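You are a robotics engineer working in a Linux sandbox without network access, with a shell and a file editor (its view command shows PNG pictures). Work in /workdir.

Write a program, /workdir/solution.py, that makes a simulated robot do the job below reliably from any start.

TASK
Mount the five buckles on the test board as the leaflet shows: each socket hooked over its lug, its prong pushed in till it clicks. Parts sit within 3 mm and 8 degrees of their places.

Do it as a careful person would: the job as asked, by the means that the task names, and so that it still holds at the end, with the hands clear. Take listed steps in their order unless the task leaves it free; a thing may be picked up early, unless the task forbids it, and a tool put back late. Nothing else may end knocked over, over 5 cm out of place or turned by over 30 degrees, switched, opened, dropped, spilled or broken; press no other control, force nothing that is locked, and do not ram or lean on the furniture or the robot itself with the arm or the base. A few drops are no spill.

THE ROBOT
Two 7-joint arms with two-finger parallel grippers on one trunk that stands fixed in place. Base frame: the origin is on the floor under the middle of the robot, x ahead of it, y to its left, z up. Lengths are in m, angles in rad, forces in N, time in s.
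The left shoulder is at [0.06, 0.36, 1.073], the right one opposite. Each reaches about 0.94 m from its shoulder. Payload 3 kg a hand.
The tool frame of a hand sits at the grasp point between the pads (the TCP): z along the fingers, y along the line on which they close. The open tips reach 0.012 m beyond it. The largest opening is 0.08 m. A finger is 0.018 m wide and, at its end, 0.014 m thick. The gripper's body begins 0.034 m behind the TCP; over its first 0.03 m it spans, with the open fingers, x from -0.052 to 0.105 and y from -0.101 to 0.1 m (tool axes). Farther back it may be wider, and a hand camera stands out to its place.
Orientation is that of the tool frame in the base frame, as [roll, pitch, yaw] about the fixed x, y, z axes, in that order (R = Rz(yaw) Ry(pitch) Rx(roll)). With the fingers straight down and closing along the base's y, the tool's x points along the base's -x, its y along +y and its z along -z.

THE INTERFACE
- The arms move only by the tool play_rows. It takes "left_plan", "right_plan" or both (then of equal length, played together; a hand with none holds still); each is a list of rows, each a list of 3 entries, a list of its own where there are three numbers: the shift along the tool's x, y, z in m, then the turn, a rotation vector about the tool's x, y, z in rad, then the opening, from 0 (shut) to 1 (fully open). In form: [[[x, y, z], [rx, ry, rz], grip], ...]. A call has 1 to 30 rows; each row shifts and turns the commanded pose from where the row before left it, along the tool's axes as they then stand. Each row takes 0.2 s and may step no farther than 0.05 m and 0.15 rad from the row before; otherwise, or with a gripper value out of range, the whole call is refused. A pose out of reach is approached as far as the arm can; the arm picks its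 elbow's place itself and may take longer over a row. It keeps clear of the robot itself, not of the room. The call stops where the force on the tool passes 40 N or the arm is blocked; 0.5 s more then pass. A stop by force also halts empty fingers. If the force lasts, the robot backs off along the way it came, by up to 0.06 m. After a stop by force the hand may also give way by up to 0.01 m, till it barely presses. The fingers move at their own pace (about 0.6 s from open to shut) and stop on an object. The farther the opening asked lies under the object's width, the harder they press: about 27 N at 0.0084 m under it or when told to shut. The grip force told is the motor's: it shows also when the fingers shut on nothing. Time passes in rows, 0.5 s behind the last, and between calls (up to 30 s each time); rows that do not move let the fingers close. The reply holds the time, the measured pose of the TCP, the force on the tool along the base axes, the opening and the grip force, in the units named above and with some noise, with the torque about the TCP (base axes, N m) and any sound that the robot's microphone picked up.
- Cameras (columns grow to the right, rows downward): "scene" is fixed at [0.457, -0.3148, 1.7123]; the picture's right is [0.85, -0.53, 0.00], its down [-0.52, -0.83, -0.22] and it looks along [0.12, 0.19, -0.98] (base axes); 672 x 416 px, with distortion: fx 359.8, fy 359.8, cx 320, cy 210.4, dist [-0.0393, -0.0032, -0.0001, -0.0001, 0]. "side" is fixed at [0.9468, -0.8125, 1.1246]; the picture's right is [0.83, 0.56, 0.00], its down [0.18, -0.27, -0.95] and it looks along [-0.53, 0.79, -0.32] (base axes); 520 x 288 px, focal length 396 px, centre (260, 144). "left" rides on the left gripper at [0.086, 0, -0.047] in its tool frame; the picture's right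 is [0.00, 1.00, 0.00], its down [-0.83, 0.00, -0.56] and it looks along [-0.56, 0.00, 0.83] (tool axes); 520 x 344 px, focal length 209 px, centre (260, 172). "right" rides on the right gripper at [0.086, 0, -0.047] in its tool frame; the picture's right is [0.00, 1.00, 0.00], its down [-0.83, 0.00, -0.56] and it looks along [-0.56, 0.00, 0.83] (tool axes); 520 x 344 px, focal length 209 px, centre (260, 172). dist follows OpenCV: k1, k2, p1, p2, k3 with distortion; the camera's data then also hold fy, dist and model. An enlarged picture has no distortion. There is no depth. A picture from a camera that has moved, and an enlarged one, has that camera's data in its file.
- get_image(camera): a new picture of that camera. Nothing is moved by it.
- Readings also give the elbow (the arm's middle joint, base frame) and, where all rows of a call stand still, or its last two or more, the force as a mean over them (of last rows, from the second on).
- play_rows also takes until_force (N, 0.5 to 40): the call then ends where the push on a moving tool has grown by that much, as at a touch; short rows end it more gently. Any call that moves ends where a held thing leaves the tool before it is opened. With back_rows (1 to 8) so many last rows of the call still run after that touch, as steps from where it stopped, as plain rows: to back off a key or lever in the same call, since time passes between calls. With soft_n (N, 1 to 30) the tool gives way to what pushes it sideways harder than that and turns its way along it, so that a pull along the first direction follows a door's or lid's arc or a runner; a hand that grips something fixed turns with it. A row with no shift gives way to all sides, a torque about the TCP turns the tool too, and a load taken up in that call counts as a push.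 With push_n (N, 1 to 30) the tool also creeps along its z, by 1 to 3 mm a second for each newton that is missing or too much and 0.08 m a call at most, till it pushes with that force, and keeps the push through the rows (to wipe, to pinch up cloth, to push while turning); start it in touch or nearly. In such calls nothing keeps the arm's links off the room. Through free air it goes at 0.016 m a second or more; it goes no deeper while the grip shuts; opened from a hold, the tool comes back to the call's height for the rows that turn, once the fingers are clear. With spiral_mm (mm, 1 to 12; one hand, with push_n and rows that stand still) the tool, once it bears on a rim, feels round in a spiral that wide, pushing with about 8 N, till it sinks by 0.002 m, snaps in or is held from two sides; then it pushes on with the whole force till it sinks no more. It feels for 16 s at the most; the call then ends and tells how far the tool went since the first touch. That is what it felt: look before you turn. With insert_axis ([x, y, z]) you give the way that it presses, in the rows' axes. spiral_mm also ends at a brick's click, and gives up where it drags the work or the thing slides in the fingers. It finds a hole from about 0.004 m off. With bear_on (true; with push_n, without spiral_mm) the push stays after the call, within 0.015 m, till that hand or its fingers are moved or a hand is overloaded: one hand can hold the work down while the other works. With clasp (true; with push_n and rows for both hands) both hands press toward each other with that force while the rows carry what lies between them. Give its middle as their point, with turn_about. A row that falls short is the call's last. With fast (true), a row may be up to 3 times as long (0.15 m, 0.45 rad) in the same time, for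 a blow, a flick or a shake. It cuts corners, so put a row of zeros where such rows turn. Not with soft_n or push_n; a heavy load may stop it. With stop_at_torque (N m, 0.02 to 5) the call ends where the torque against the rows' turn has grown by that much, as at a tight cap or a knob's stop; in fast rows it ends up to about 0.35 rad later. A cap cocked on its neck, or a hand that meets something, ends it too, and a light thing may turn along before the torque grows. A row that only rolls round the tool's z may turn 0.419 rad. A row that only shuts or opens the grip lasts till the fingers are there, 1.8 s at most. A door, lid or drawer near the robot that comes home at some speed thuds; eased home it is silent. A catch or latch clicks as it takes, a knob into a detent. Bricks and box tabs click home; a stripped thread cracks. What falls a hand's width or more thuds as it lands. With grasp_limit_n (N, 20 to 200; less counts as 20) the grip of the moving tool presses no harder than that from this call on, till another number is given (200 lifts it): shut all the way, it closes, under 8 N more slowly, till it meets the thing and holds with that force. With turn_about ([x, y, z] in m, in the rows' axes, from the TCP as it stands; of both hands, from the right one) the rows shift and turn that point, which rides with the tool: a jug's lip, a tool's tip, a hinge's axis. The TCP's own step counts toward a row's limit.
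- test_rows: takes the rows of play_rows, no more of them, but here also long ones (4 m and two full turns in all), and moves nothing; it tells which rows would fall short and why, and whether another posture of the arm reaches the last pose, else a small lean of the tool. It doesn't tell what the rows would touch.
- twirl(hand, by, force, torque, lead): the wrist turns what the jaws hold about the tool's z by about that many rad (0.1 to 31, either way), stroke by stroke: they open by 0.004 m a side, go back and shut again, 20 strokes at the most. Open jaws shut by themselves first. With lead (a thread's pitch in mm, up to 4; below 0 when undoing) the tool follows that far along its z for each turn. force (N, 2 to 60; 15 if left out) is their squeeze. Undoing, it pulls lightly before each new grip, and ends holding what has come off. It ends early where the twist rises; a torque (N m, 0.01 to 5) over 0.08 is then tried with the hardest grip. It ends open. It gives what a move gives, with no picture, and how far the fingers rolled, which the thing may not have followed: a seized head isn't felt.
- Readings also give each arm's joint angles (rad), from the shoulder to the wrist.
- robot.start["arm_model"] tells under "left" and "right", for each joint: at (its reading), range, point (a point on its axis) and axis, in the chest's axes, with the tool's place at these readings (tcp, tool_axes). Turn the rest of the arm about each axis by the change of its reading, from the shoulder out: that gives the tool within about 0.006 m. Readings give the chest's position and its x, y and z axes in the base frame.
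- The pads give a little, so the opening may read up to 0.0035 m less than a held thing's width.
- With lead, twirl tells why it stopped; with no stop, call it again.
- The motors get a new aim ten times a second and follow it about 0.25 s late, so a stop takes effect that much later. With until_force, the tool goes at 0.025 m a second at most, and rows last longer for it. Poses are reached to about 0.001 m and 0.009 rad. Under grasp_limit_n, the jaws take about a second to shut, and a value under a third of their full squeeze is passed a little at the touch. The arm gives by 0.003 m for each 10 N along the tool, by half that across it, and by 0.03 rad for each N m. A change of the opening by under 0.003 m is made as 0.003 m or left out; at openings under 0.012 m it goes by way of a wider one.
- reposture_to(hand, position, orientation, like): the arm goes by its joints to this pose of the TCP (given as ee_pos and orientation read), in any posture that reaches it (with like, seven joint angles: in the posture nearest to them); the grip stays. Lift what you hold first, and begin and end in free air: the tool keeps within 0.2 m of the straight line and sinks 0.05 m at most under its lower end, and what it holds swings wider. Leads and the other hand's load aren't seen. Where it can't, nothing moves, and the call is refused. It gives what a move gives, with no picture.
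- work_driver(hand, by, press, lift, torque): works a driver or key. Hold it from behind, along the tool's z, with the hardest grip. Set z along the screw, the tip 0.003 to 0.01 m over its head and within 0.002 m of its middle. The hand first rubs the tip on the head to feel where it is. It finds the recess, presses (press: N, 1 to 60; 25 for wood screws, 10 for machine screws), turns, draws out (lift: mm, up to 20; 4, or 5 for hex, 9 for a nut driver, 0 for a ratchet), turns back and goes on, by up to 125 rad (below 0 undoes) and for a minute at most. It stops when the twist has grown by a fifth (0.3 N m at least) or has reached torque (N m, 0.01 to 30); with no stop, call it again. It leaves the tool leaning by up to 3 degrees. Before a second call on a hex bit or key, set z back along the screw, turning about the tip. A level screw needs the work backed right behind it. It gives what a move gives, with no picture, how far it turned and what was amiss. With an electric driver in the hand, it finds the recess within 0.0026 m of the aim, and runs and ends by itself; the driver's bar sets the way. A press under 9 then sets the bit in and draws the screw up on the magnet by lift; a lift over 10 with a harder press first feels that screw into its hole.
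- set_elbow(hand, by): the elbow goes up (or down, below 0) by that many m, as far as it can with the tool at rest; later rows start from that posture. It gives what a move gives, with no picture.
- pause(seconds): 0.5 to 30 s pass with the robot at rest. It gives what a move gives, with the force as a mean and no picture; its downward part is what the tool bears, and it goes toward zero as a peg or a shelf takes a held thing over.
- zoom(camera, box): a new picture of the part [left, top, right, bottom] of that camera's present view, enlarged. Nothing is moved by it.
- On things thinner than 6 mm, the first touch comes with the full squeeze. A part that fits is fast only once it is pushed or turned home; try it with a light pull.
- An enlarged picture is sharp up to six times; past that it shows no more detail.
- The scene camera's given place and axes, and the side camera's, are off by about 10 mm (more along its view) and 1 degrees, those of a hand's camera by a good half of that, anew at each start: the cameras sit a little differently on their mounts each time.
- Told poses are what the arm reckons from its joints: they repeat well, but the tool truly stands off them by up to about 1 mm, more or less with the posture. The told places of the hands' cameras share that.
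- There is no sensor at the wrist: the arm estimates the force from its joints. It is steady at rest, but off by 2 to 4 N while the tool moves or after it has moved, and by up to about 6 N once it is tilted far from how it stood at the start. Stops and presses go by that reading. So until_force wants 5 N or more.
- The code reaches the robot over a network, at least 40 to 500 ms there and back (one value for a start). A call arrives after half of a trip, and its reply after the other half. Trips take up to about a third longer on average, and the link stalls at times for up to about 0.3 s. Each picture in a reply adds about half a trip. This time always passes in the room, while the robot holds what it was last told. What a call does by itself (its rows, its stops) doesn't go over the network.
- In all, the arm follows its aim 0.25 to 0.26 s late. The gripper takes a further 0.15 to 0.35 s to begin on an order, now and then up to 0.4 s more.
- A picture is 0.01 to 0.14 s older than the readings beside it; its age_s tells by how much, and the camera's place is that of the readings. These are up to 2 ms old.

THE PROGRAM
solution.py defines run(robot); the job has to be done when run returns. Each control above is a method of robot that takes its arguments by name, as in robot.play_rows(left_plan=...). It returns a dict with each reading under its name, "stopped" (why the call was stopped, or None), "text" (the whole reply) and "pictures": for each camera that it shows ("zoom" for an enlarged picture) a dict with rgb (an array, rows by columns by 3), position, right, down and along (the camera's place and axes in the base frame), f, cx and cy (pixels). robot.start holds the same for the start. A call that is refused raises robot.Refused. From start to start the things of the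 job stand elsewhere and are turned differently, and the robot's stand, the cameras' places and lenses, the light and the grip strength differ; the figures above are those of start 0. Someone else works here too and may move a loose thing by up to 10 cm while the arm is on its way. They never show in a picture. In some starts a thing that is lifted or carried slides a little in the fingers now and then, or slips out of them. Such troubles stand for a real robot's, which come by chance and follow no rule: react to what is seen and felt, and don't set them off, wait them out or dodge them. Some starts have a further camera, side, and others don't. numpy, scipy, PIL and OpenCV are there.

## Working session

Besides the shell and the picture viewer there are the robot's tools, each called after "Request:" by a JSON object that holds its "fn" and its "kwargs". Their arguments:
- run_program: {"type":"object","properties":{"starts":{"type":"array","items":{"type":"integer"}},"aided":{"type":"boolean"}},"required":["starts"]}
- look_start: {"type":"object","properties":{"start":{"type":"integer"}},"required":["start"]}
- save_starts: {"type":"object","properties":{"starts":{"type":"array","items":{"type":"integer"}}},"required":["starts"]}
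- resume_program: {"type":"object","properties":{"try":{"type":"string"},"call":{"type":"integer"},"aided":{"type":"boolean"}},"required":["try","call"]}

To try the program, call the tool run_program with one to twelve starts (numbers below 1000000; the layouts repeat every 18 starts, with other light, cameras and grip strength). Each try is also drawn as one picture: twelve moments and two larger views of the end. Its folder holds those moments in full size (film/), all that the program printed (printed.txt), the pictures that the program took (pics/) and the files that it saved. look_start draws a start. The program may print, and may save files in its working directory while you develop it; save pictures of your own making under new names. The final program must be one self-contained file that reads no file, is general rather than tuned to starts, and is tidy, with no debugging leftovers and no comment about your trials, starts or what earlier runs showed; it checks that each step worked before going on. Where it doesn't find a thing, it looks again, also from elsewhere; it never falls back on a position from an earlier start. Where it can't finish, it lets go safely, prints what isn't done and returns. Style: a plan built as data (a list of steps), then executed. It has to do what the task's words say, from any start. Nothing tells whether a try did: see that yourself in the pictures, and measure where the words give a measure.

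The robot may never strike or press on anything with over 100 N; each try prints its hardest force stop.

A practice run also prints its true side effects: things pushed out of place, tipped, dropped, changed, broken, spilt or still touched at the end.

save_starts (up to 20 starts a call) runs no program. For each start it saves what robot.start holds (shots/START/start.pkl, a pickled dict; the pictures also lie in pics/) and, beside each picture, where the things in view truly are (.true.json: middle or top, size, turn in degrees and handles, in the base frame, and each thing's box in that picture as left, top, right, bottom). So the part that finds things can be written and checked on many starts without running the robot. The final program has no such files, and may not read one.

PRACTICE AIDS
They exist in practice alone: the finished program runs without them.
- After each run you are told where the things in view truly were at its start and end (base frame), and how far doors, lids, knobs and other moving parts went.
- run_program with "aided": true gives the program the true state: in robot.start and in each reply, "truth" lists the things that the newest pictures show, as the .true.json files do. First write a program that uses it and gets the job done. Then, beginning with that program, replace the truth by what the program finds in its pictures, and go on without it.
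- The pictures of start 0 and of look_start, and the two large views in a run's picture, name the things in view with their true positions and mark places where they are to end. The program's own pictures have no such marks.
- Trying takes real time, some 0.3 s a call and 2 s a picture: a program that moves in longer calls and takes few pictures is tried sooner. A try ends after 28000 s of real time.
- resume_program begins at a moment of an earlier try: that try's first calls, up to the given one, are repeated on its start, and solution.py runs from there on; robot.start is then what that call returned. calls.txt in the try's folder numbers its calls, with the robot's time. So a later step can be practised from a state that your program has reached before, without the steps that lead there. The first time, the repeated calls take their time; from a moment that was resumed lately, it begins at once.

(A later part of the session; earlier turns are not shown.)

```bash
cd /workdir && cp final_v6.py solution.py && python3 summ.py 047 | cut -c1-170; grep -h -E ' cal ' runs/047*/log.txt | cut -c1-170
```

```text
047_start1017 t  717.6  grip 27.1 minsup 0.72 snaps [16, 16, 18, 16, 16] lower -0.8 0.4 0.3 1.1 1.3 0.0 0.6 0.5 1.1 0.9 1.2
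      184.7 #101 PRINT yellow socket, hook it over its lug: the jaws missed the yellow socket
      532.5 #305   SLIDE black prong ('right', 
      554.4 #315   lying black prong moved [6.6, 3.9, -0.0, -0.0, 0.0, 0.2] at [224.6, -16.1, -16.0, -0.0, 0.0, -2.2] 0.88 ov 61
      614.4 #349   SLIDE blue prong ('right', '
      637.7 #359   lying blue prong moved [-0.3, 5.1, 0.0, -0.0, -0.0, 0.1] at [209.6, 11.1, -16.0, -0.0, -0.0, -2.6] 0.91 ov 68
047_start1018 t  570.6  grip 31.5 minsup 0.69 snaps [15, 16, 21, 22, 14] lower 0.4 0.9 -0.1 1.0 1.0 0.7 0.9 0.7 -0.1 0.6
      214.7 #134   held black socket [0.6, 1.2, -3.5, 4.1, -0.0, 0.0] 0.90 ov 29
      477.8 #303   SLIDE blue prong ('right', '
047_start1023 t  611.2  grip 36.1 minsup 0.76 snaps [12, 15, 22, 21, 16] lower 0.8 1.7 -0.2 2.0 0.6 1.6 -0.8 1.8 0.0 1.7
      262.6 #149 PRINT green prong, lay it before its socket: the jaws missed the green prong
047_start1025 t 1277.6  grip 31.0 minsup 0.61 snaps [16, 19, 19, 19] lower -0.2 0.9 0.4 1.6 0.1 1.6 -0.2 14.6 14.5 0.8 -0.3 1.0
      513.1 #358   lying buckle moved [-3.4, 3.8, 0.0, 0.0, -0.0, 2.9] at [-131.9, 31.7, 0.0, 0.0, -0.0, 2.9] 0.61 ov 63
      513.1 #358 PRINT red prong, push it in till it clicks: the red buckle is not as it should be
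      577.4 #408 PRINT red prong, push it in till it clicks: the red prong did not click
      646.8 #459 PRINT red prong, push it in till it clicks: the red prong did not click
      756.3 #529 PRINT red prong, push it in till it clicks: the red prong catches on its socket
      808.6 #565 PRINT red prong, push it in till it clicks: the red prong catches on its socket
      863.1 #602 PRINT red prong, push it in till it clicks: the red prong catches on its socket
     1035.6 #725 PRINT red prong, push it in till it clicks: the red prong catches on its socket
     1087.7 #759 PRINT red prong, push it in till it clicks: the red prong catches on its socket
     1138.4 #792 PRINT red prong, push it in till it clicks: the red prong catches on its socket
     1190.8 #826 PRINT red prong, push it in till it clicks: the red prong catches on its socket
     1241.5 #859 PRINT red prong, push it in till it clicks: the red prong catches on its socket
     1277.6 #884 PRINT Not done: the red buckle, from this step on: red prong, push it in till it clicks.
047_start2000 t  691.7  grip 36.0 minsup 0.72 snaps [15, 17, 19, 16, 20] lower -0.7 1.0 0.3 1.6 0.4 1.3 -0.4 1.3 0.1 1.6
      428.4 #224    STOP stopped in row 8 (right hand): the held thing left the tool; the commanded pose is now the measured one
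      428.4 #224 PRINT red prong, lay it before its socket: the right arm did not get through: stopped in row 8 (right hand): the held thing left the tool;
047_start5004 t  860.3  grip 27.6 minsup 0.56 snaps [16, 23, 14, 22, 22] lower -0.1 0.1 0.2 13.7 12.7 -0.1 -0.1 0.0 0.2 0.0 0.0
      104.3 #57   lying green socket moved [-2.1, 0.4, -0.0, -0.0, 0.0, 0.0] at [-246.0, 96.6, -16.0, -0.0, -0.0, 3.2] 0.65 ov 16
      133.5 #72   lying green socket moved [-0.6, 0.2, -0.0, -0.0, 0.0, 0.0] at [-19.1, 21.5, -0.0, -0.0, 0.0, 0.0] 0.57 ov 18
      133.5 #72 PRINT green socket, hook it over its lug: the green socket is not where it was
      211.8 #117    STOP stopped in row 8 (right hand): the held thing left the tool; the commanded pose is now the measured one
      217.6 #120 PRINT yellow socket, hook it over its lug: the yellow socket has slipped out of the jaws
      299.6 #167   lying red socket moved [-0.3, 0.0, -0.0, -0.0, 0.0, -0.6] at [-128.8, 27.9, -0.0, -0.0, 0.0, -0.6] 0.65 ov 51
      334.5 #185   lying black socket moved [-0.2, 0.1, -0.0, -0.0, -0.0, -0.2] at [115.8, 11.7, -0.0, -0.0, -0.0, -0.2] 0.59 ov 54
      334.5 #185 PRINT black socket, hook it over its lug: the black socket is not where it was
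      387.8 #216   lying blue socket moved [-2.0, -0.4, -0.0, -0.0, 0.0, 0.1] at [-56.6, -201.1, -16.0, -0.0, 0.0, -16.6] 0.65 ov 64
      416.8 #231   lying blue socket moved [-0.5, -0.2, -0.0, -0.0, 0.0, -0.3] at [44.5, 16.5, -0.0, -0.0, 0.0, -0.3] 0.56 ov 66
      416.8 #231 PRINT blue socket, hook it over its lug: the blue socket is not where it was
      540.9 #300    STOP stopped in row 5 (right hand): the held thing left the tool; the commanded pose is now the measured one
      540.9 #300 PRINT yellow prong, lay it before its socket: the yellow prong did not come up
  44.4 #25 cal support 0.92
  44.4 #25 cal left [720.6, -7.4, 735.4, 0.0, 0.0, -45.1] fix [0.1, 6.8, -2.5, -0.6, -0.6, 0.2] frame [0.0, 0.0, 0.0, 0.0, 0.0, 0.0]
  85.9 #47 cal support 0.94
  85.9 #47 cal right [720.6, -7.4, 735.4, 0.0, 0.0, -45.1] fix [3.9, -0.9, -5.4, -0.3, -0.3, -0.4] frame [0.2, 1.1, 0.1, 0.0, 0.0, -0.1]
  43.6 #25 cal support 0.96
  43.6 #25 cal right [650.7, -7.5, 735.5, 0.0, 0.0, -45.0] fix [5.4, -3.1, 1.0, 0.2, -0.6, -0.2] frame [0.0, 0.0, 0.0, 0.0, 0.0, 0.0]
  46.4 #25 cal support 0.95
  46.4 #25 cal right [578.8, -76.8, 734.7, 0.0, 0.0, -44.9] fix [-0.0, -4.7, 7.3, -0.1, -0.2, -0.9] frame [0.0, 0.0, 0.0, 0.0, 0.0, 0.0]
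  38.6 #25 cal support 0.94
  38.6 #25 cal left [516.0, 304.1, 735.4, 0.0, 0.0, -0.1] fix [-0.3, -1.0, -0.8, -0.0, 0.5, 0.1] frame [0.0, 0.0, 0.0, 0.0, 0.0, 0.0]
  49.6 #25 cal support 0.95
  49.6 #25 cal right [579.2, -148.7, 735.3, 0.0, 0.0, -45.0] fix [0.1, -0.8, 6.3, -0.5, 0.6, 0.4] frame [0.0, 0.0, 0.0, 0.0, 0.0, 0.0]
  50.9 #26 cal support 0.87
  50.9 #26 cal right [578.9, -79.5, 735.2, 0.0, 0.0, -45.0] fix [-5.7, -3.4, -3.0, 0.0, -0.2, 0.7] frame [0.0, 0.0, 0.0, 0.0, 0.0, 0.0]
```

```bash
cd /workdir && grep -v ' Q ' runs/047_start1025/log.txt | grep -vE 'route|UNWIND' | awk '{t=$1+0} t>440 && t<760' | grep -vE 'GRIP' | cut -c1-150 | head -150
```

```text
 441.6 #300    press [-75.4, 10.7, 16.1] [-3.9 -2.1 -0.9]
 442.4 #301    press [-75.6, 11.6, 16.1] [-5.1 -6.1 -0.8]
 443.2 #302    press [-75.7, 11.7, 16.2] [-4.6 -8.1 -1. ]
 443.9 #303    press [-75.7, 11.9, 16.3] [ -5.6 -12.5  -0.7]
 444.7 #304    press [-75.9, 12.1, 16.5] [ -3.6 -16.8  -0.8]
 445.4 #305    HEARD snap
 445.4 #305    press [-76.2, 12.8, 16.4] [ -4.8 -18.8  -1. ]
 446.4 #306    press [-76.1, 12.5, 16.4] [-4.  -7.  -1.1]
 447.2 #307    press [-76.2, 12.4, 16.5] [-2.9 -3.2 -0.8]
 447.9 #308    press [-76.1, 11.7, 16.5] [-3.4 -0.8 -1.2]
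 449.5 #309    jaws 36.5 -> 36.5
 452.6 #312   lying buckle moved [0.6, 0.0, 0.0, 0.0, -0.0, 0.6] at [-75.4, 24.6, 0.0, 0.0, -0.0, 0.6] 0.97 ov 58
 452.6 #312 STEP ('red prong', 'lay it before its socket', 0)
 457.3 #315   lying red prong moved [-0.1, 0.4, 0.0, -0.0, -0.0, 0.1] at [207.1, -130.3, -16.0, -0.0, -0.0, -1.3] 0.95 ov 59
 460.6 #317    lower left 0.3 off [ 0.3 -0.3] F [-1.1 -0.7 -0.3] False
 462.1 #318    jaws 0.0 -> 22.4
 468.4 #322   held red prong [0.8, -0.1, 0.5, -0.5, 0.1, 0.3] 0.92 ov 60
 471.9 #324    lower left -0.1 off [-0.1 -0. ] F [-1.6 -0.5  0.2] False
 474.1 #325    lower left 2.4 off [0.  0.1] F [-1.2 -0.4  0.1] True
 475.5 #326    jaws 31.4 -> 31.5
 478.0 #329   lying red prong moved [0.1, 0.5, -0.0, -0.0, -0.0, 0.0] at [-128.4, -13.9, -0.0, -0.0, -0.0, 0.0] 0.92 ov 61
 478.0 #329 STEP ('red prong', 'push it in till it clicks', 0)
 484.4 #333   lying red prong moved [0.1, -0.0, 0.0, -0.0, -0.0, 0.0] at [-128.3, -13.9, 0.0, -0.0, -0.0, 0.1] 0.92 ov 62
 487.9 #335    lower left -0.2 off [0.4 0. ] F [-2.3  0.  -1.2] False
 489.4 #336    jaws 0.0 -> 22.4
 494.6 #338    press [-133.4, 13.1, 16.8] [-9.5 -2.3  1.1]
 495.3 #339    press [-133.7, 13.1, 16.8] [-9.2 -5.5  1.7]
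 496.1 #340    press [-133.6, 13.2, 16.8] [-10.6  -8.8   1.9]
 496.8 #341    press [-134.0, 14.6, 16.8] [-12.6 -12.5   1.8]
 497.6 #342    press [-134.0, 14.6, 16.8] [-11.9 -15.6   0.8]
 498.4 #343    press [-134.1, 14.6, 16.8] [-10.7 -17.9   0.6]
 499.1 #344    press [-134.1, 15.0, 17.0] [-11.5 -22.3   1.1]
 499.9 #345    press [-134.0, 15.9, 17.3] [-10.4 -23.9   0.5]
 500.7 #346    press [-133.6, 17.3, 17.2] [-10.8 -24.3   1.4]
 501.4 #347    press [-133.6, 19.0, 17.7] [ -9.3 -24.6   0.9]
 502.2 #348    press [-133.4, 19.7, 17.3] [-10.5 -26.1   3.2]
 502.9 #349    press [-133.2, 21.5, 17.7] [ -9.1 -23.3   1. ]
 503.7 #350    press [-133.3, 21.6, 17.6] [ -8.1 -25.8   3.7]
 504.9 #351    press [-133.0, 21.7, 17.6] [ -7.2 -10.    0.4]
 505.6 #352    press [-132.8, 21.4, 17.5] [-6.1 -4.6 -0.3]
 506.4 #353    press [-132.8, 21.3, 17.3] [-7.5 -2.5  0.3]
 510.2 #355    jaws 31.4 -> 31.5
 513.1 #358   lying buckle moved [-3.4, 3.8, 0.0, 0.0, -0.0, 2.9] at [-131.9, 31.7, 0.0, 0.0, -0.0, 2.9] 0.61 ov 63
 513.1 #358 PRINT red prong, push it in till it clicks: the red buckle is not as it should be
 515.2 #360 STEP ('red socket', 'lay it where the jaws have room', 1)
 515.2 #360 SURVEY
 524.5 #365   anyhow red socket [-133.7, 33.7, -0.0, -0.0, 0.0, -174.8] 0.54 ov 64
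 524.5 #365   anyhow red prong [-132.7, 24.7, -0.0, 0.0, -0.0, 4.5] 0.74 ov 65
 524.5 #366   anyhow blue prong [266.5, 67.8, -16.0, -0.0, 0.0, -14.0] 0.98 ov 66
 524.5 #367   anyhow black prong [-142.2, -257.0, -16.0, -0.0, 0.0, -86.8] 0.12 ov 67
 524.5 #368   anyhow black prong [240.7, -49.6, -16.0, -0.0, -0.0, -15.5] 0.88 ov 68
 530.9 #372   anyhow red socket [-126.4, 28.4, -0.0, 0.0, -0.0, 4.3] 0.62 ov 69
 546.9 #384 survey missing []
 546.9 #384 STEP ('red prong', 'push it in till it clicks', 1)
 557.3 #388   lying red prong moved [-0.6, 0.4, -0.0, -0.0, -0.0, -0.0] at [-133.3, 25.0, -0.0, 0.0, -0.0, 4.5] 0.95 ov 70
 560.8 #390    lower left 0.4 off [ 0.2 -0.4] F [-0.4 -0.9  0.6] False
 562.3 #391    jaws 0.0 -> 22.2
 563.6 #392    press [-132.2, 9.9, 17.5] [-2.1 -3.  -1.3]
 564.3 #393    press [-132.9, 10.7, 17.2] [-4.7 -3.5 -1.5]
 565.1 #394    press [-133.0, 12.0, 17.2] [-5.4 -2.8 -1.1]
 565.9 #395    press [-133.4, 12.9, 17.3] [-7.1 -5.7  1.2]
 566.6 #396    press [-133.5, 13.4, 17.3] [-6.2 -7.2  0.8]
 567.4 #397    press [-133.4, 13.7, 17.3] [ -5.4 -11.6   0.5]
 568.1 #398    press [-133.7, 13.9, 17.5] [ -2.8 -15.1   0.4]
 568.9 #399    press [-133.8, 14.0, 17.5] [ -4.5 -18.3   1.1]
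 569.7 #400    press [-134.3, 14.3, 17.9] [ -3.4 -19.2  -2.1]
 570.4 #401    press [-134.3, 14.4, 17.9] [ -4.8 -23.2   0.1]
 571.2 #402    press [-134.5, 14.6, 18.1] [ -7.5 -27.1   1.9]
 572.0 #403    press [-134.3, 16.5, 18.5] [ -2.2 -24.9   0.1]
 572.7 #404    press [-134.0, 18.9, 19.2] [ -0.7 -21.9  -0.3]
 573.7 #405    press [-134.2, 18.4, 19.0] [  0.4 -11.5  -0.7]
 574.5 #406    press [-133.6, 18.3, 18.7] [-1.3 -5.  -1.1]
 575.2 #407    press [-133.5, 17.7, 19.8] [-0.7 -1.9 -1.7]
 577.4 #408 PRINT red prong, push it in till it clicks: the red prong did not click
 579.6 #410    lower left 20.4 off [0.2 0.2] F [ 0.3 -0.2 -0.2] True
 581.0 #411    jaws 31.2 -> 31.2
 583.1 #412 STEP ('red prong', 'push it in till it clicks', 2)
 583.1 #412 SURVEY
 592.0 #417   anyhow red prong [-133.2, 24.7, -0.0, 0.0, -0.0, 2.0] 0.98 ov 71
 592.0 #418   anyhow blue prong [266.2, 67.9, -16.0, -0.0, 0.0, -14.0] 0.98 ov 72
 592.0 #419   anyhow black prong [-154.1, -257.8, -16.0, 0.0, -0.0, 83.9] 0.13 ov 73
 592.0 #420   anyhow black prong [240.5, -49.5, -16.0, -0.0, -0.0, -15.5] 0.87 ov 74
 612.9 #435 survey missing []
 612.9 #435 STEP ('red prong', 'push it in till it clicks', 3)
 626.6 #439   lying red prong moved [-0.3, 0.8, 0.0, -0.0, 0.0, 0.3] at [-133.5, 25.5, 0.0, 0.0, -0.0, 2.2] 0.96 ov 75
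 630.1 #441    lower left -0.3 off [-0.   0.4] F [-0.7  0.1 -0.3] False
 631.6 #442    jaws 0.0 -> 22.4
 633.0 #443    press [-132.4, 11.4, 16.7] [-5.1 -0.8  0.2]
 633.8 #444    press [-133.0, 12.2, 16.8] [-6.5 -2.8  1. ]
 634.5 #445    press [-132.8, 13.4, 17.1] [-8.1 -4.   0.8]
 635.3 #446    press [-133.0, 15.2, 16.7] [-7.6 -3.8  0.6]
 636.0 #447    press [-133.4, 17.8, 17.0] [-4.9 -2.9 -0.7]
 636.8 #448    press [-133.9, 18.8, 16.7] [-4.4 -2.2 -1.9]
 637.6 #449    press [-133.9, 19.1, 16.7] [-6.7 -6.3 -1.8]
 638.3 #450    press [-134.0, 19.2, 16.7] [-6.  -9.  -0.9]
 639.1 #451    press [-134.0, 19.3, 16.8] [ -7.1 -12.8  -1.3]
 639.9 #452    press [-134.0, 19.7, 16.9] [ -6.5 -14.9  -1.2]
 640.6 #453    press [-134.1, 19.8, 16.8] [ -6.8 -20.9   2.6]
 641.4 #454    press [-133.9, 20.8, 17.2] [ -7.5 -21.9  -0.6]
 642.2 #455    press [-134.0, 21.9, 17.4] [ -6.7 -23.5   2.9]
 643.1 #456    press [-133.8, 21.4, 17.5] [-2.3 -7.9 -1.2]
 643.9 #457    press [-133.4, 21.2, 17.1] [-4.5 -3.7 -0.4]
 644.6 #458    press [-133.6, 20.4, 16.7] [-2.  -1.3 -0.1]
 646.8 #459 PRINT red prong, push it in till it clicks: the red prong did not click
 648.9 #461    lower left 19.8 off [ 0.  -0.1] F [-0.7  0.1 -0.1] True
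 650.5 #462    jaws 31.4 -> 31.5
 652.6 #463 STEP ('red prong', 'push it in till it clicks', 4)
 652.6 #463 SURVEY
 662.1 #468   anyhow red prong [-135.2, 20.6, -0.0, -0.0, -0.0, 1.4] 0.96 ov 76
 662.1 #469   anyhow blue prong [264.9, 70.7, -16.0, -0.0, -0.0, -12.7] 0.97 ov 77
 662.1 #470   anyhow black prong [-146.6, -263.3, -16.0, -0.0, -0.0, 85.2] 0.12 ov 78
 662.1 #471   anyhow black prong [241.7, -47.4, -16.0, -0.0, -0.0, -14.2] 0.85 ov 79
 683.3 #486 survey missing []
 683.3 #486 STEP ('red prong', 'get it to lie flat', 0)
 693.3 #489    lower left -0.5 off [-0.  -0.6] F [-0.3  0.7 -0.2] False
 694.8 #490    jaws 0.0 -> 22.4
 702.8 #494    lower left 0.3 off [ 0.3 -0.1] F [-1.3 -0.3 -0.4] False
 704.4 #495    jaws 36.4 -> 36.5
 706.1 #496 STEP ('red prong', 'lay it before its socket', 1)
 706.1 #496 SURVEY
 712.1 #500   anyhow red prong [-127.7, -14.1, -0.0, 0.0, -0.0, 3.6] 0.79 ov 80
 712.1 #501   anyhow blue prong [264.8, 70.9, -16.0, -0.0, -0.0, -12.7] 0.99 ov 81
 712.1 #502   anyhow black prong [-140.8, -263.8, -16.0, 0.0, -0.0, -83.3] 0.12 ov 82
 712.1 #503   anyhow black prong [241.7, -47.1, -16.0, -0.0, -0.0, -14.2] 0.87 ov 83
 735.6 #519 survey missing []
 735.6 #519 STEP ('red prong', 'push it in till it clicks', 5)
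 742.4 #522   lying red prong moved [-0.5, -0.1, -0.0, -0.0, -0.0, -0.1] at [-128.2, -14.2, -0.0, 0.0, -0.0, 3.5] 0.81 ov 84
 745.9 #524    lower left -0.4 off [-0.   1.2] F [-2.3 -1.7  0.5] False
 747.4 #525    jaws 0.0 -> 22.4
 756.3 #529 PRINT red prong, push it in till it clicks: the red prong catches on its socket
 758.4 #531    lower left 18.0 off [ 0.  -0.1] F [-1.3  1.1 -0.8] True
```

```bash
cd /workdir && grep -E 'red socket' runs/047_start1025/log.txt | grep -E 'lying|held' | cut -c1-150; grep -E ' Q ' runs/047_start1025/log.txt | awk '{t=$1+0} t>470 && t<515' | cut -c1-190; python3 - <<'EOF'
import cv2,numpy as np
d='runs/047_start1025/'
ims=[cv2.resize(cv2.imread(d+'ov_%03d.jpg'%n),(520,344)) for n in (58,61,62,63,65,70,71,75,84)]
cv2.imwrite('m.png',np.vstack([np.hstack(ims[i:i+3]) for i in (0,3,6)]))
EOF
```

```text
 181.1 #127   lying red socket moved [0.3, -0.9, -0.0, -0.0, -0.0, 0.2] at [-232.7, -180.5, -16.0, 0.0, -0.0, 23.0] 0.89 ov 30
 191.2 #134   held red socket [-0.0, -1.0, 0.1, 0.3, 1.4, 0.3] 0.87 ov 31
 201.1 #141   lying red socket moved [-0.2, 0.3, 0.0, 0.0, -0.0, -0.6] at [-128.7, -43.8, 0.0, 0.0, -0.0, -0.6] 0.88 ov 32
 209.3 #145   lying red socket moved [-0.4, 1.4, -0.0, -0.0, -0.0, -0.0] at [-129.1, -42.4, -0.0, -0.0, -0.0, -0.6] 0.94 ov 33
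 218.1 #152   held red socket [-0.2, -0.6, 0.8, -0.2, -0.2, -0.2] 0.78 ov 34
 230.5 #160   lying red socket moved [0.4, 0.1, -0.0, -0.0, -0.0, 0.1] at [-128.1, 28.0, -0.0, -0.0, -0.0, 0.1] 0.88 ov 35
 478.0 #328       Q l [ 0.59   0.002 -0.346  2.913 -0.058  0.227  1.869] elbow [0.141 0.34  1.389] aside 0.001 twist 149 slack 0.033 err 1.3 0.0
 482.5 #330       Q l [ 1.972  0.482 -1.365  2.812  0.796  0.461  1.422] elbow [0.071 0.18  1.345] aside -0.162 twist 152 slack 0.049 err 1.1 0.3
 485.9 #334       Q l [ 1.504  0.522 -0.874  2.751  1.033  0.297  1.223] elbow [0.137 0.161 1.321] aside -0.160 twist 150 slack 0.057 err 0.3 0.2
 513.1 #357       Q l [ 1.874  0.422 -1.44   2.873  0.761  0.391  1.267] elbow [0.096 0.203 1.357] aside -0.146 twist 141 slack 0.031 err 0.7 0.4
```

View /workdir/m.png

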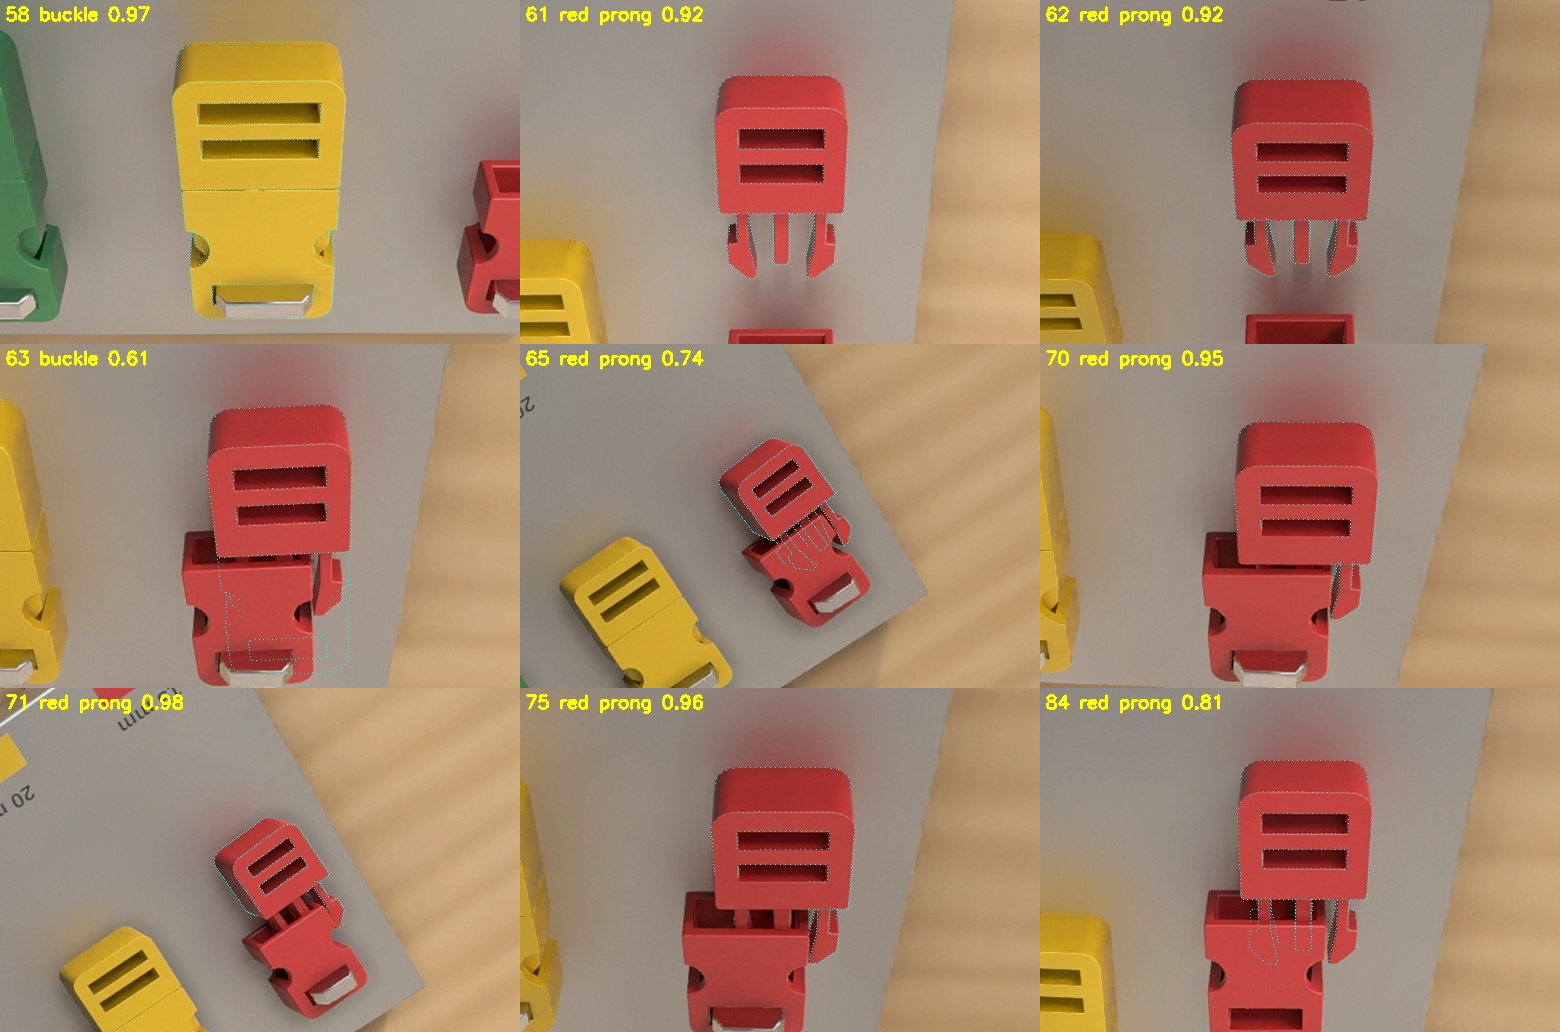

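```bash
cd /workdir && ls && wc -l src/*.py && cat src/h_steps.py
```

```text
bares.pkl
build.py
cases.pkl
cases1.pkl
dev.py
e1.py
e2.py
e3.py
ev.py
final_v5.py
final_v6.py
lay.py
lay2.py
lay3.py
lib0.py
m.png
m1.py
m2.py
m3.py
m4.py
m5.py
m6.py
mont.py
off.py
pics
runs
shots
solution.py
src
src_v1
src_v2
src_v3
src_v4
src_v5
src_v6
start0
summ.py
t1.py
t10.py
t11.py
t12.py
t13.py
t14.py
t15.py
t16.py
t17.py
t18.py
t19.py
t2.py
t20.py
t21.py
t22.py
t23.py
t24.py
t25.py
t26.py
t27.py
t28.py
t29.py
t3.py
t30.py
t31.py
t32.py
t4.py
t5.py
t6.py
t7.py
t7b.py
t8.py
t9.py
tmp
tmp.png
x
  110 src/a_geom.py
  163 src/b_shapes.py
  301 src/c_vision.py
  192 src/d_arm.py
  153 src/e_map.py
  276 src/f_bench.py
  155 src/g_plan.py
  344 src/h_steps.py
 1694 total
# ---------------------------------------------------------------------------
# The steps
# ---------------------------------------------------------------------------

TOUCH, JAM, HARDEST_PUSH = 6, 11, 31
LUG_TRIALS = MM * np.array([(0, 0), (0, 1.7), (0, -1.7), (1.7, 0), (-1.7, 0), (0, 3.2), (0, -3.2)])


def draw_back(bench, part, pose):
    """Lift the hand off a part that should now lie in a pose, and see how it lies."""
    arm = bench.arm
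    bench.places[part] = pose
    look = way_in(arm.pose)[0]
    arm.move(raised(arm.pose, 22 * MM), 6 * MM)
    arm.travel([look])
    bench.confirm(part)


def slide(bench, part, approach):
    """Press lightly on a part with the shut fingertips and slide it to its goal."""
    arm, pose = approach.arm, bench.places[part]
    _, over, tool = way_in(pose @ approach.hold)
    arm.travel([over])
    arm.lower(raised(tool, 5 * MM), 4 * MM, JAM)
    if arm.stopped or abs(arm.lower(raised(tool, -5 * MM), 1 * MM, TOUCH) - 5 * MM) > 4 * MM:
        raise Trouble(f"the fingertips did not find the {part.name}")
    start = arm.pose
    pressed = raised(start, -2 * MM)
    arm.follow([pressed] + between(pressed, approach.goal @ inverse(pose) @ pressed, 4 * MM, 1), until_force=2 * JAM)
    draw_back(bench, part, shifted(*(arm.pose - start)[:2, 3]) @ pose)


def grip(bench, part, mounting):
    """Shut the jaws on a part, after sliding it clear if need be; gives its pose in the tool's frame."""
    for _ in range(8):
        pose = bench.places[part]
        approach = choose_grip(bench, part, pose, mounting)
        if not approach and not mounting:
            approach = choose_slide(bench, part, pose)
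        if not approach:
            raise Trouble(f"the {part.name} cannot be got at")
        arm = bench.use(approach.arm)
        arm.jaws = approach.jaws
        bench.go(way_in(pose @ approach.hold)[0])
        if room_for(bench, [arm.pose], arm.jaws, [part]) > 25 * MM:
            arm.unwind()
        arm.settle()
        if not bench.confirm(part):
            continue
        if approach.goal is not None:
            slide(bench, part, approach)
            continue
        _, over, tool = way_in(bench.places[part] @ approach.hold)
        arm.travel([over])
        if arm.lower(tool, 3 * MM, TOUCH + 2) > 2.5 * MM:
            raise Trouble(f"something is in the way of the fingers at the {part.name}")
        arm.set_jaws(0.0)
        shortfall = span(part, approach.hold) - arm.opening
        if not -1.5 * MM < shortfall < 9 * MM:
            raise Trouble(f"the jaws missed the {part.name}")
        # Taken by its ends, a prong is shoved forward till a pad meets its middle tine.
        return inverse(arm.pose) @ bench.places[part] @ shifted(y=abs(approach.hold[1, 1]) * shortfall / 2)
    raise Trouble(f"the {part.name} does not stay where it can be taken")


def carry(bench, part, held, pose):
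    """Lift a gripped part and bring it over a pose on the board."""
    arm = bench.arm
    bench.places.pop(part, None)
    goal = raised(pose @ inverse(held), CARRY_HEIGHT)
    arm.move(raised(arm.pose, goal[2, 3] - arm.pose[2, 3]), 10 * MM)
    if arm.stopped:
        raise Trouble(f"the {part.name} did not come up")
    bench.go(goal, carried(held, part.shape.corners))


def in_hand(bench, part, held):
    """Where a part sits in the jaws now, given where it sat before."""
    arm = bench.arm
    arm.settle()
    if arm.opening < part.size[0] / 2:
        raise Trouble(f"the {part.name} has slipped out of the jaws")
    view = arm.look(carried(arm.pose @ held, part.shape.corners), 8 * MM)
    found = fit_held(part.shape, view, arm.pose, held)
    return inverse(arm.pose) @ found.pose if found.support > CONFIRMED else held


def can_level(bench, held, pose):
    """Whether the hand can set a part down level in a pose, given how it holds it."""
    tool = pose @ inverse(held)
    return bench.arm.can_reach(tool) and bench.clearance(carried(tool, HAND_BODY)) > -CAUTION


def release(bench, part, pose):
    bench.arm.set_jaws(bench.arm.opening + 9 * MM)
    draw_back(bench, part, pose)


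def set_down(bench, part, held):
    """Carry a gripped part to its lane and lay it down there."""
    arm, lane = bench.arm, bench.board @ part.lane
    carry(bench, part, held, lane)
    seen = in_hand(bench, part, held)
    tool = lane @ inverse(seen if can_level(bench, seen, lane) else held)
    arm.travel([raised(tool, CARRY_HEIGHT)])
    arm.lower(raised(tool, 6 * MM), 3 * MM, TOUCH)
    if not arm.stopped:
        arm.lower(raised(tool, -2 * MM), 1 * MM, TOUCH)
    release(bench, part, lane)


def fetch(bench, part):
    """Pinch a part that lies askew or wedged as best one can, and let it fall flat in its lane."""
    bench.askew.discard(part)
    bench.surveyed = False
    pose = bench.places[part]
    approach = next(filter(None, (choose_pinch(bench, part, pose, lean * DEG) for lean in PINCH_LEANS)), None)
    if not approach:
        raise Trouble(f"the {part.name} cannot be got at")
    arm = bench.use(approach.arm)
    arm.jaws = approach.jaws
    bench.go(raised(pose @ approach.hold, CARRY_HEIGHT))
    arm.settle()
    arm.lower(pose @ approach.hold, 3 * MM, TOUCH + 2)
    arm.set_jaws(0.0)
    if arm.opening < 5 * MM:
        raise Trouble(f"the jaws missed the {part.name}")
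    held = inverse(arm.pose) @ pose
    tool = choose_release(bench, part, held, -45 * DEG if stands_on_edge(pose) else 0.0)
    if tool is None:
        raise Trouble(f"there is no room for the {part.name} in its lane")
    carry(bench, part, held, tool @ held)
    arm.settle()
    arm.lower(tool, 2 * MM, TOUCH)
    arm.set_jaws(arm.opening + 14 * MM)
    arm.move(raised(arm.pose, CARRY_HEIGHT), 6 * MM)


def lay(bench, part):
    """Take a part whichever way it can be taken and lay it square in its lane."""
    set_down(bench, part, grip(bench, part, mounting=False))


def hook(bench, socket):
    """Lower a socket's slot over its lug, feeling round for it if need be."""
    seat = bench.board @ socket.seat
    held = seen = grip(bench, socket, mounting=True)
    arm = bench.arm
    carry(bench, socket, held, seat)
    for trial in LUG_TRIALS:
        seen = in_hand(bench, socket, seen)
        if not can_level(bench, seen, seat):
            break
        tool = seat @ shifted(*trial) @ inverse(seen)
        arm.move(raised(tool, CARRY_HEIGHT), 4 * MM)
        arm.move(raised(tool, (LUG_HEIGHT + 4) * MM), 3 * MM)
        arm.settle()
        down = raised(tool, -1 * MM)
        left = arm.lower(down, 1 * MM, TOUCH + 2)
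        if 3.5 * MM < left < (LUG_HEIGHT - 1) * MM:
            left = arm.lower(raised(arm.pose, -left), 1 * MM, JAM)
        if left < 4 * MM:
            release(bench, socket, seat)
            return
        arm.move(raised(arm.pose, CARRY_HEIGHT - left), 4 * MM)
    set_down(bench, socket, held)


def press_home(arm, ahead):
    """Push harder, a little at a time, till the latch is heard, then take the push off again."""
    at_rest = arm.force - (arm.force @ ahead) * ahead
    for _ in range(12):
        if arm.clicked() or -arm.force @ ahead > HARDEST_PUSH:
            break
        aside = arm.force - (arm.force @ ahead) * ahead - at_rest
        arm.follow([rigid(1.5 * MM * ahead + 0.1 * MM * aside) @ arm.pose])
    for _ in range(4):
        if -arm.force @ ahead < 3:
            break
        arm.move(rigid(0.25 * MM * (arm.force - at_rest)) @ arm.pose, 3 * MM)


def holds_a_pull(arm, ahead):
    arm.move(rigid(-8 * MM * ahead) @ arm.pose, 1 * MM, until_force=TOUCH)
    return bool(arm.stopped)


def push(bench, prong):
    """Bring a prong, just clear of the board, into its socket and press till it clicks."""
    held = grip(bench, prong, mounting=True)
    arm = bench.arm
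    mouth = level(bench.places[SOCKETS[prong.colour]][:3, 3], yaw_of(bench.board))
    ahead = mouth[:3, 1]

    def depth():
        return ((arm.pose @ held)[:3, 3] - mouth[:3, 3]) @ ahead

    def tool(at_depth):
        return mouth @ shifted(0, at_depth, 0.5 * MM) @ inverse(held)

    arm.heard = ""
    arm.move(tool(min(depth() + 2 * MM, 0.0)), 2 * MM, until_force=JAM)
    while (before := depth()) < -4 * MM:
        arm.move(tool(0.0), 2.5 * MM, until_force=JAM)
        if depth() < min(before + 2 * MM, -4 * MM):
            arm.move(tool(prong.lane[1, 3] - prong.seat[1, 3]), 3 * MM)
            raise Trouble(f"the {prong.name} catches on its socket")
    press_home(arm, ahead)
    if not (arm.clicked() or holds_a_pull(arm, ahead)):
        raise Trouble(f"the {prong.name} did not click")
    arm.set_jaws(arm.opening + 9 * MM)
    arm.move(raised(arm.pose, 22 * MM), 6 * MM)
    bench.places[prong] = mouth
    bench.latched.add(prong.colour)
    inspect(bench, prong)


def inspect(bench, prong):
    """See that a buckle is shut and on its lug."""
    colour, seat = prong.colour, bench.board @ prong.seat
    parts, shape = (SOCKETS[colour], prong), buckle_shape(colour)
    bench.go(way_in(seat @ tool_at((0, 5 * MM, 20 * MM), 0, 10 * DEG))[0])
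    found = fit_lying(shape, bench.close_up(carried(seat, shape.corners), 6 * MM, parts), seat, 5 * MM, 8 * DEG)
    bench.places.update(dict.fromkeys(parts, found.pose))
    if found.support < CONFIRMED or not bench.hooked(colour):
        bench.latched.discard(colour)
        for part in parts:
            del bench.places[part]
        raise Trouble(f"the {colour} buckle is not as it should be")


def sign_off(bench, prong):
    inspect(bench, prong)
    bench.passed.add(prong.colour)


def let_go(bench):
    """Set down whatever the working hand still holds, and lift the hand clear."""
    arm = bench.arm
    if not arm or not arm.calibrated:
        return
    arm.settle()
    if arm.jaws == 0 and arm.opening > 5 * MM:
        arm.lower(raised(arm.pose, bench.board[2, 3] + TABLE_Z + FINGER_END - arm.pose[2, 3]), 2 * MM, TOUCH)
        arm.set_jaws(arm.opening + 9 * MM)
    arm.move(bench.lifted(arm.pose, 0.08), 8 * MM)


# ---------------------------------------------------------------------------
# The plan
# ---------------------------------------------------------------------------

Step = namedtuple("Step", "task part action done")

LEAFLET_ORDER = ("green", "yellow", "red", "black", "blue")
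ROUNDS, TRIES = 2, 10


def lies_flat(bench, part):
    return bench.mounted(part) or part not in bench.askew or is_lined_up(bench, part)


def is_handy(bench, socket):
    """Whether a socket can go straight to its lug, or is there already."""
    if bench.mounted(socket):
        return True
    found = bench.surveyed and socket in bench.places
    return found and choose_grip(bench, socket, bench.places[socket], mounting=True) is not None


def is_lined_up(bench, prong):
    """Whether a prong lies in line with its socket, before it or in it."""
    stages = [prong.lane] + between(prong.lane, prong.seat, 3 * MM, 1)
    return any(bench.is_at(prong, stage, 6 * MM, 12 * DEG) for stage in stages)


def has_passed(bench, prong):
    return prong.colour in bench.passed


PLAN = [
    *(step for colour in LEAFLET_ORDER for step in (
        Step("get it to lie flat", SOCKETS[colour], fetch, lies_flat),
        Step("lay it where the jaws have room", SOCKETS[colour], lay, is_handy),
        Step("hook it over its lug", SOCKETS[colour], hook, Bench.mounted))),
    *(step for colour in LEAFLET_ORDER for step in (
        Step("get it to lie flat", PRONGS[colour], fetch, lies_flat),
        Step("lay it before its socket", PRONGS[colour], lay, is_lined_up),
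        Step("push it in till it clicks", PRONGS[colour], push, Bench.mounted))),
    *(Step("see that its buckle still holds", PRONGS[colour], sign_off, has_passed) for colour in STRAP)]


def next_step(bench, tries):
    """The first step that is still to do, leaving out a buckle for which a step has run out of tries."""
    given_up = set()
    for step in PLAN:
        if step.part.colour not in given_up and not step.done(bench, step.part):
            if tries[step] < TRIES:
                return step
            given_up.add(step.part.colour)
    return None


def perform(bench, step):
    """Do a step, unless a fresh look at the table shows that another is due."""
    if bench.surveyed and step.part in bench.places:
        step.action(bench, step.part)
    else:
        bench.survey()
        if step.part not in bench.places:
            raise Trouble("it is nowhere to be seen")


def attempt(bench, label, action, *arguments):
    """Run an action and tell whether it got through."""
    try:
        action(bench, *arguments)
        return True
    except (Trouble, bench.robot.Refused, ValueError, cv2.error) as trouble:
        print(f"{label}: {trouble}")
        return False


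def recover(bench, part):
    """After a mishap, let go and trust nothing; a part that keeps giving trouble may be lying askew."""
    bench.mishaps[part] += 1
    if bench.mishaps[part] % 2 == 0:
        bench.askew.add(part)
    bench.surveyed = False
    attempt(bench, "letting go", let_go)


def run(robot):
    bench = Bench(robot)
    for _ in range(ROUNDS):
        tries = Counter()
        while step := next_step(bench, tries):
            tries[step] += 1
            if not attempt(bench, f"{step.part.name}, {step.task}", perform, step):
                recover(bench, step.part)
    attempt(bench, "withdrawing", Bench.park)
    for colour in LEAFLET_ORDER:
        if left := [step for step in PLAN if step.part.colour == colour and not step.done(bench, step.part)]:
            print(f"Not done: the {colour} buckle, from this step on: {left[0].part.name}, {left[0].task}.")
```

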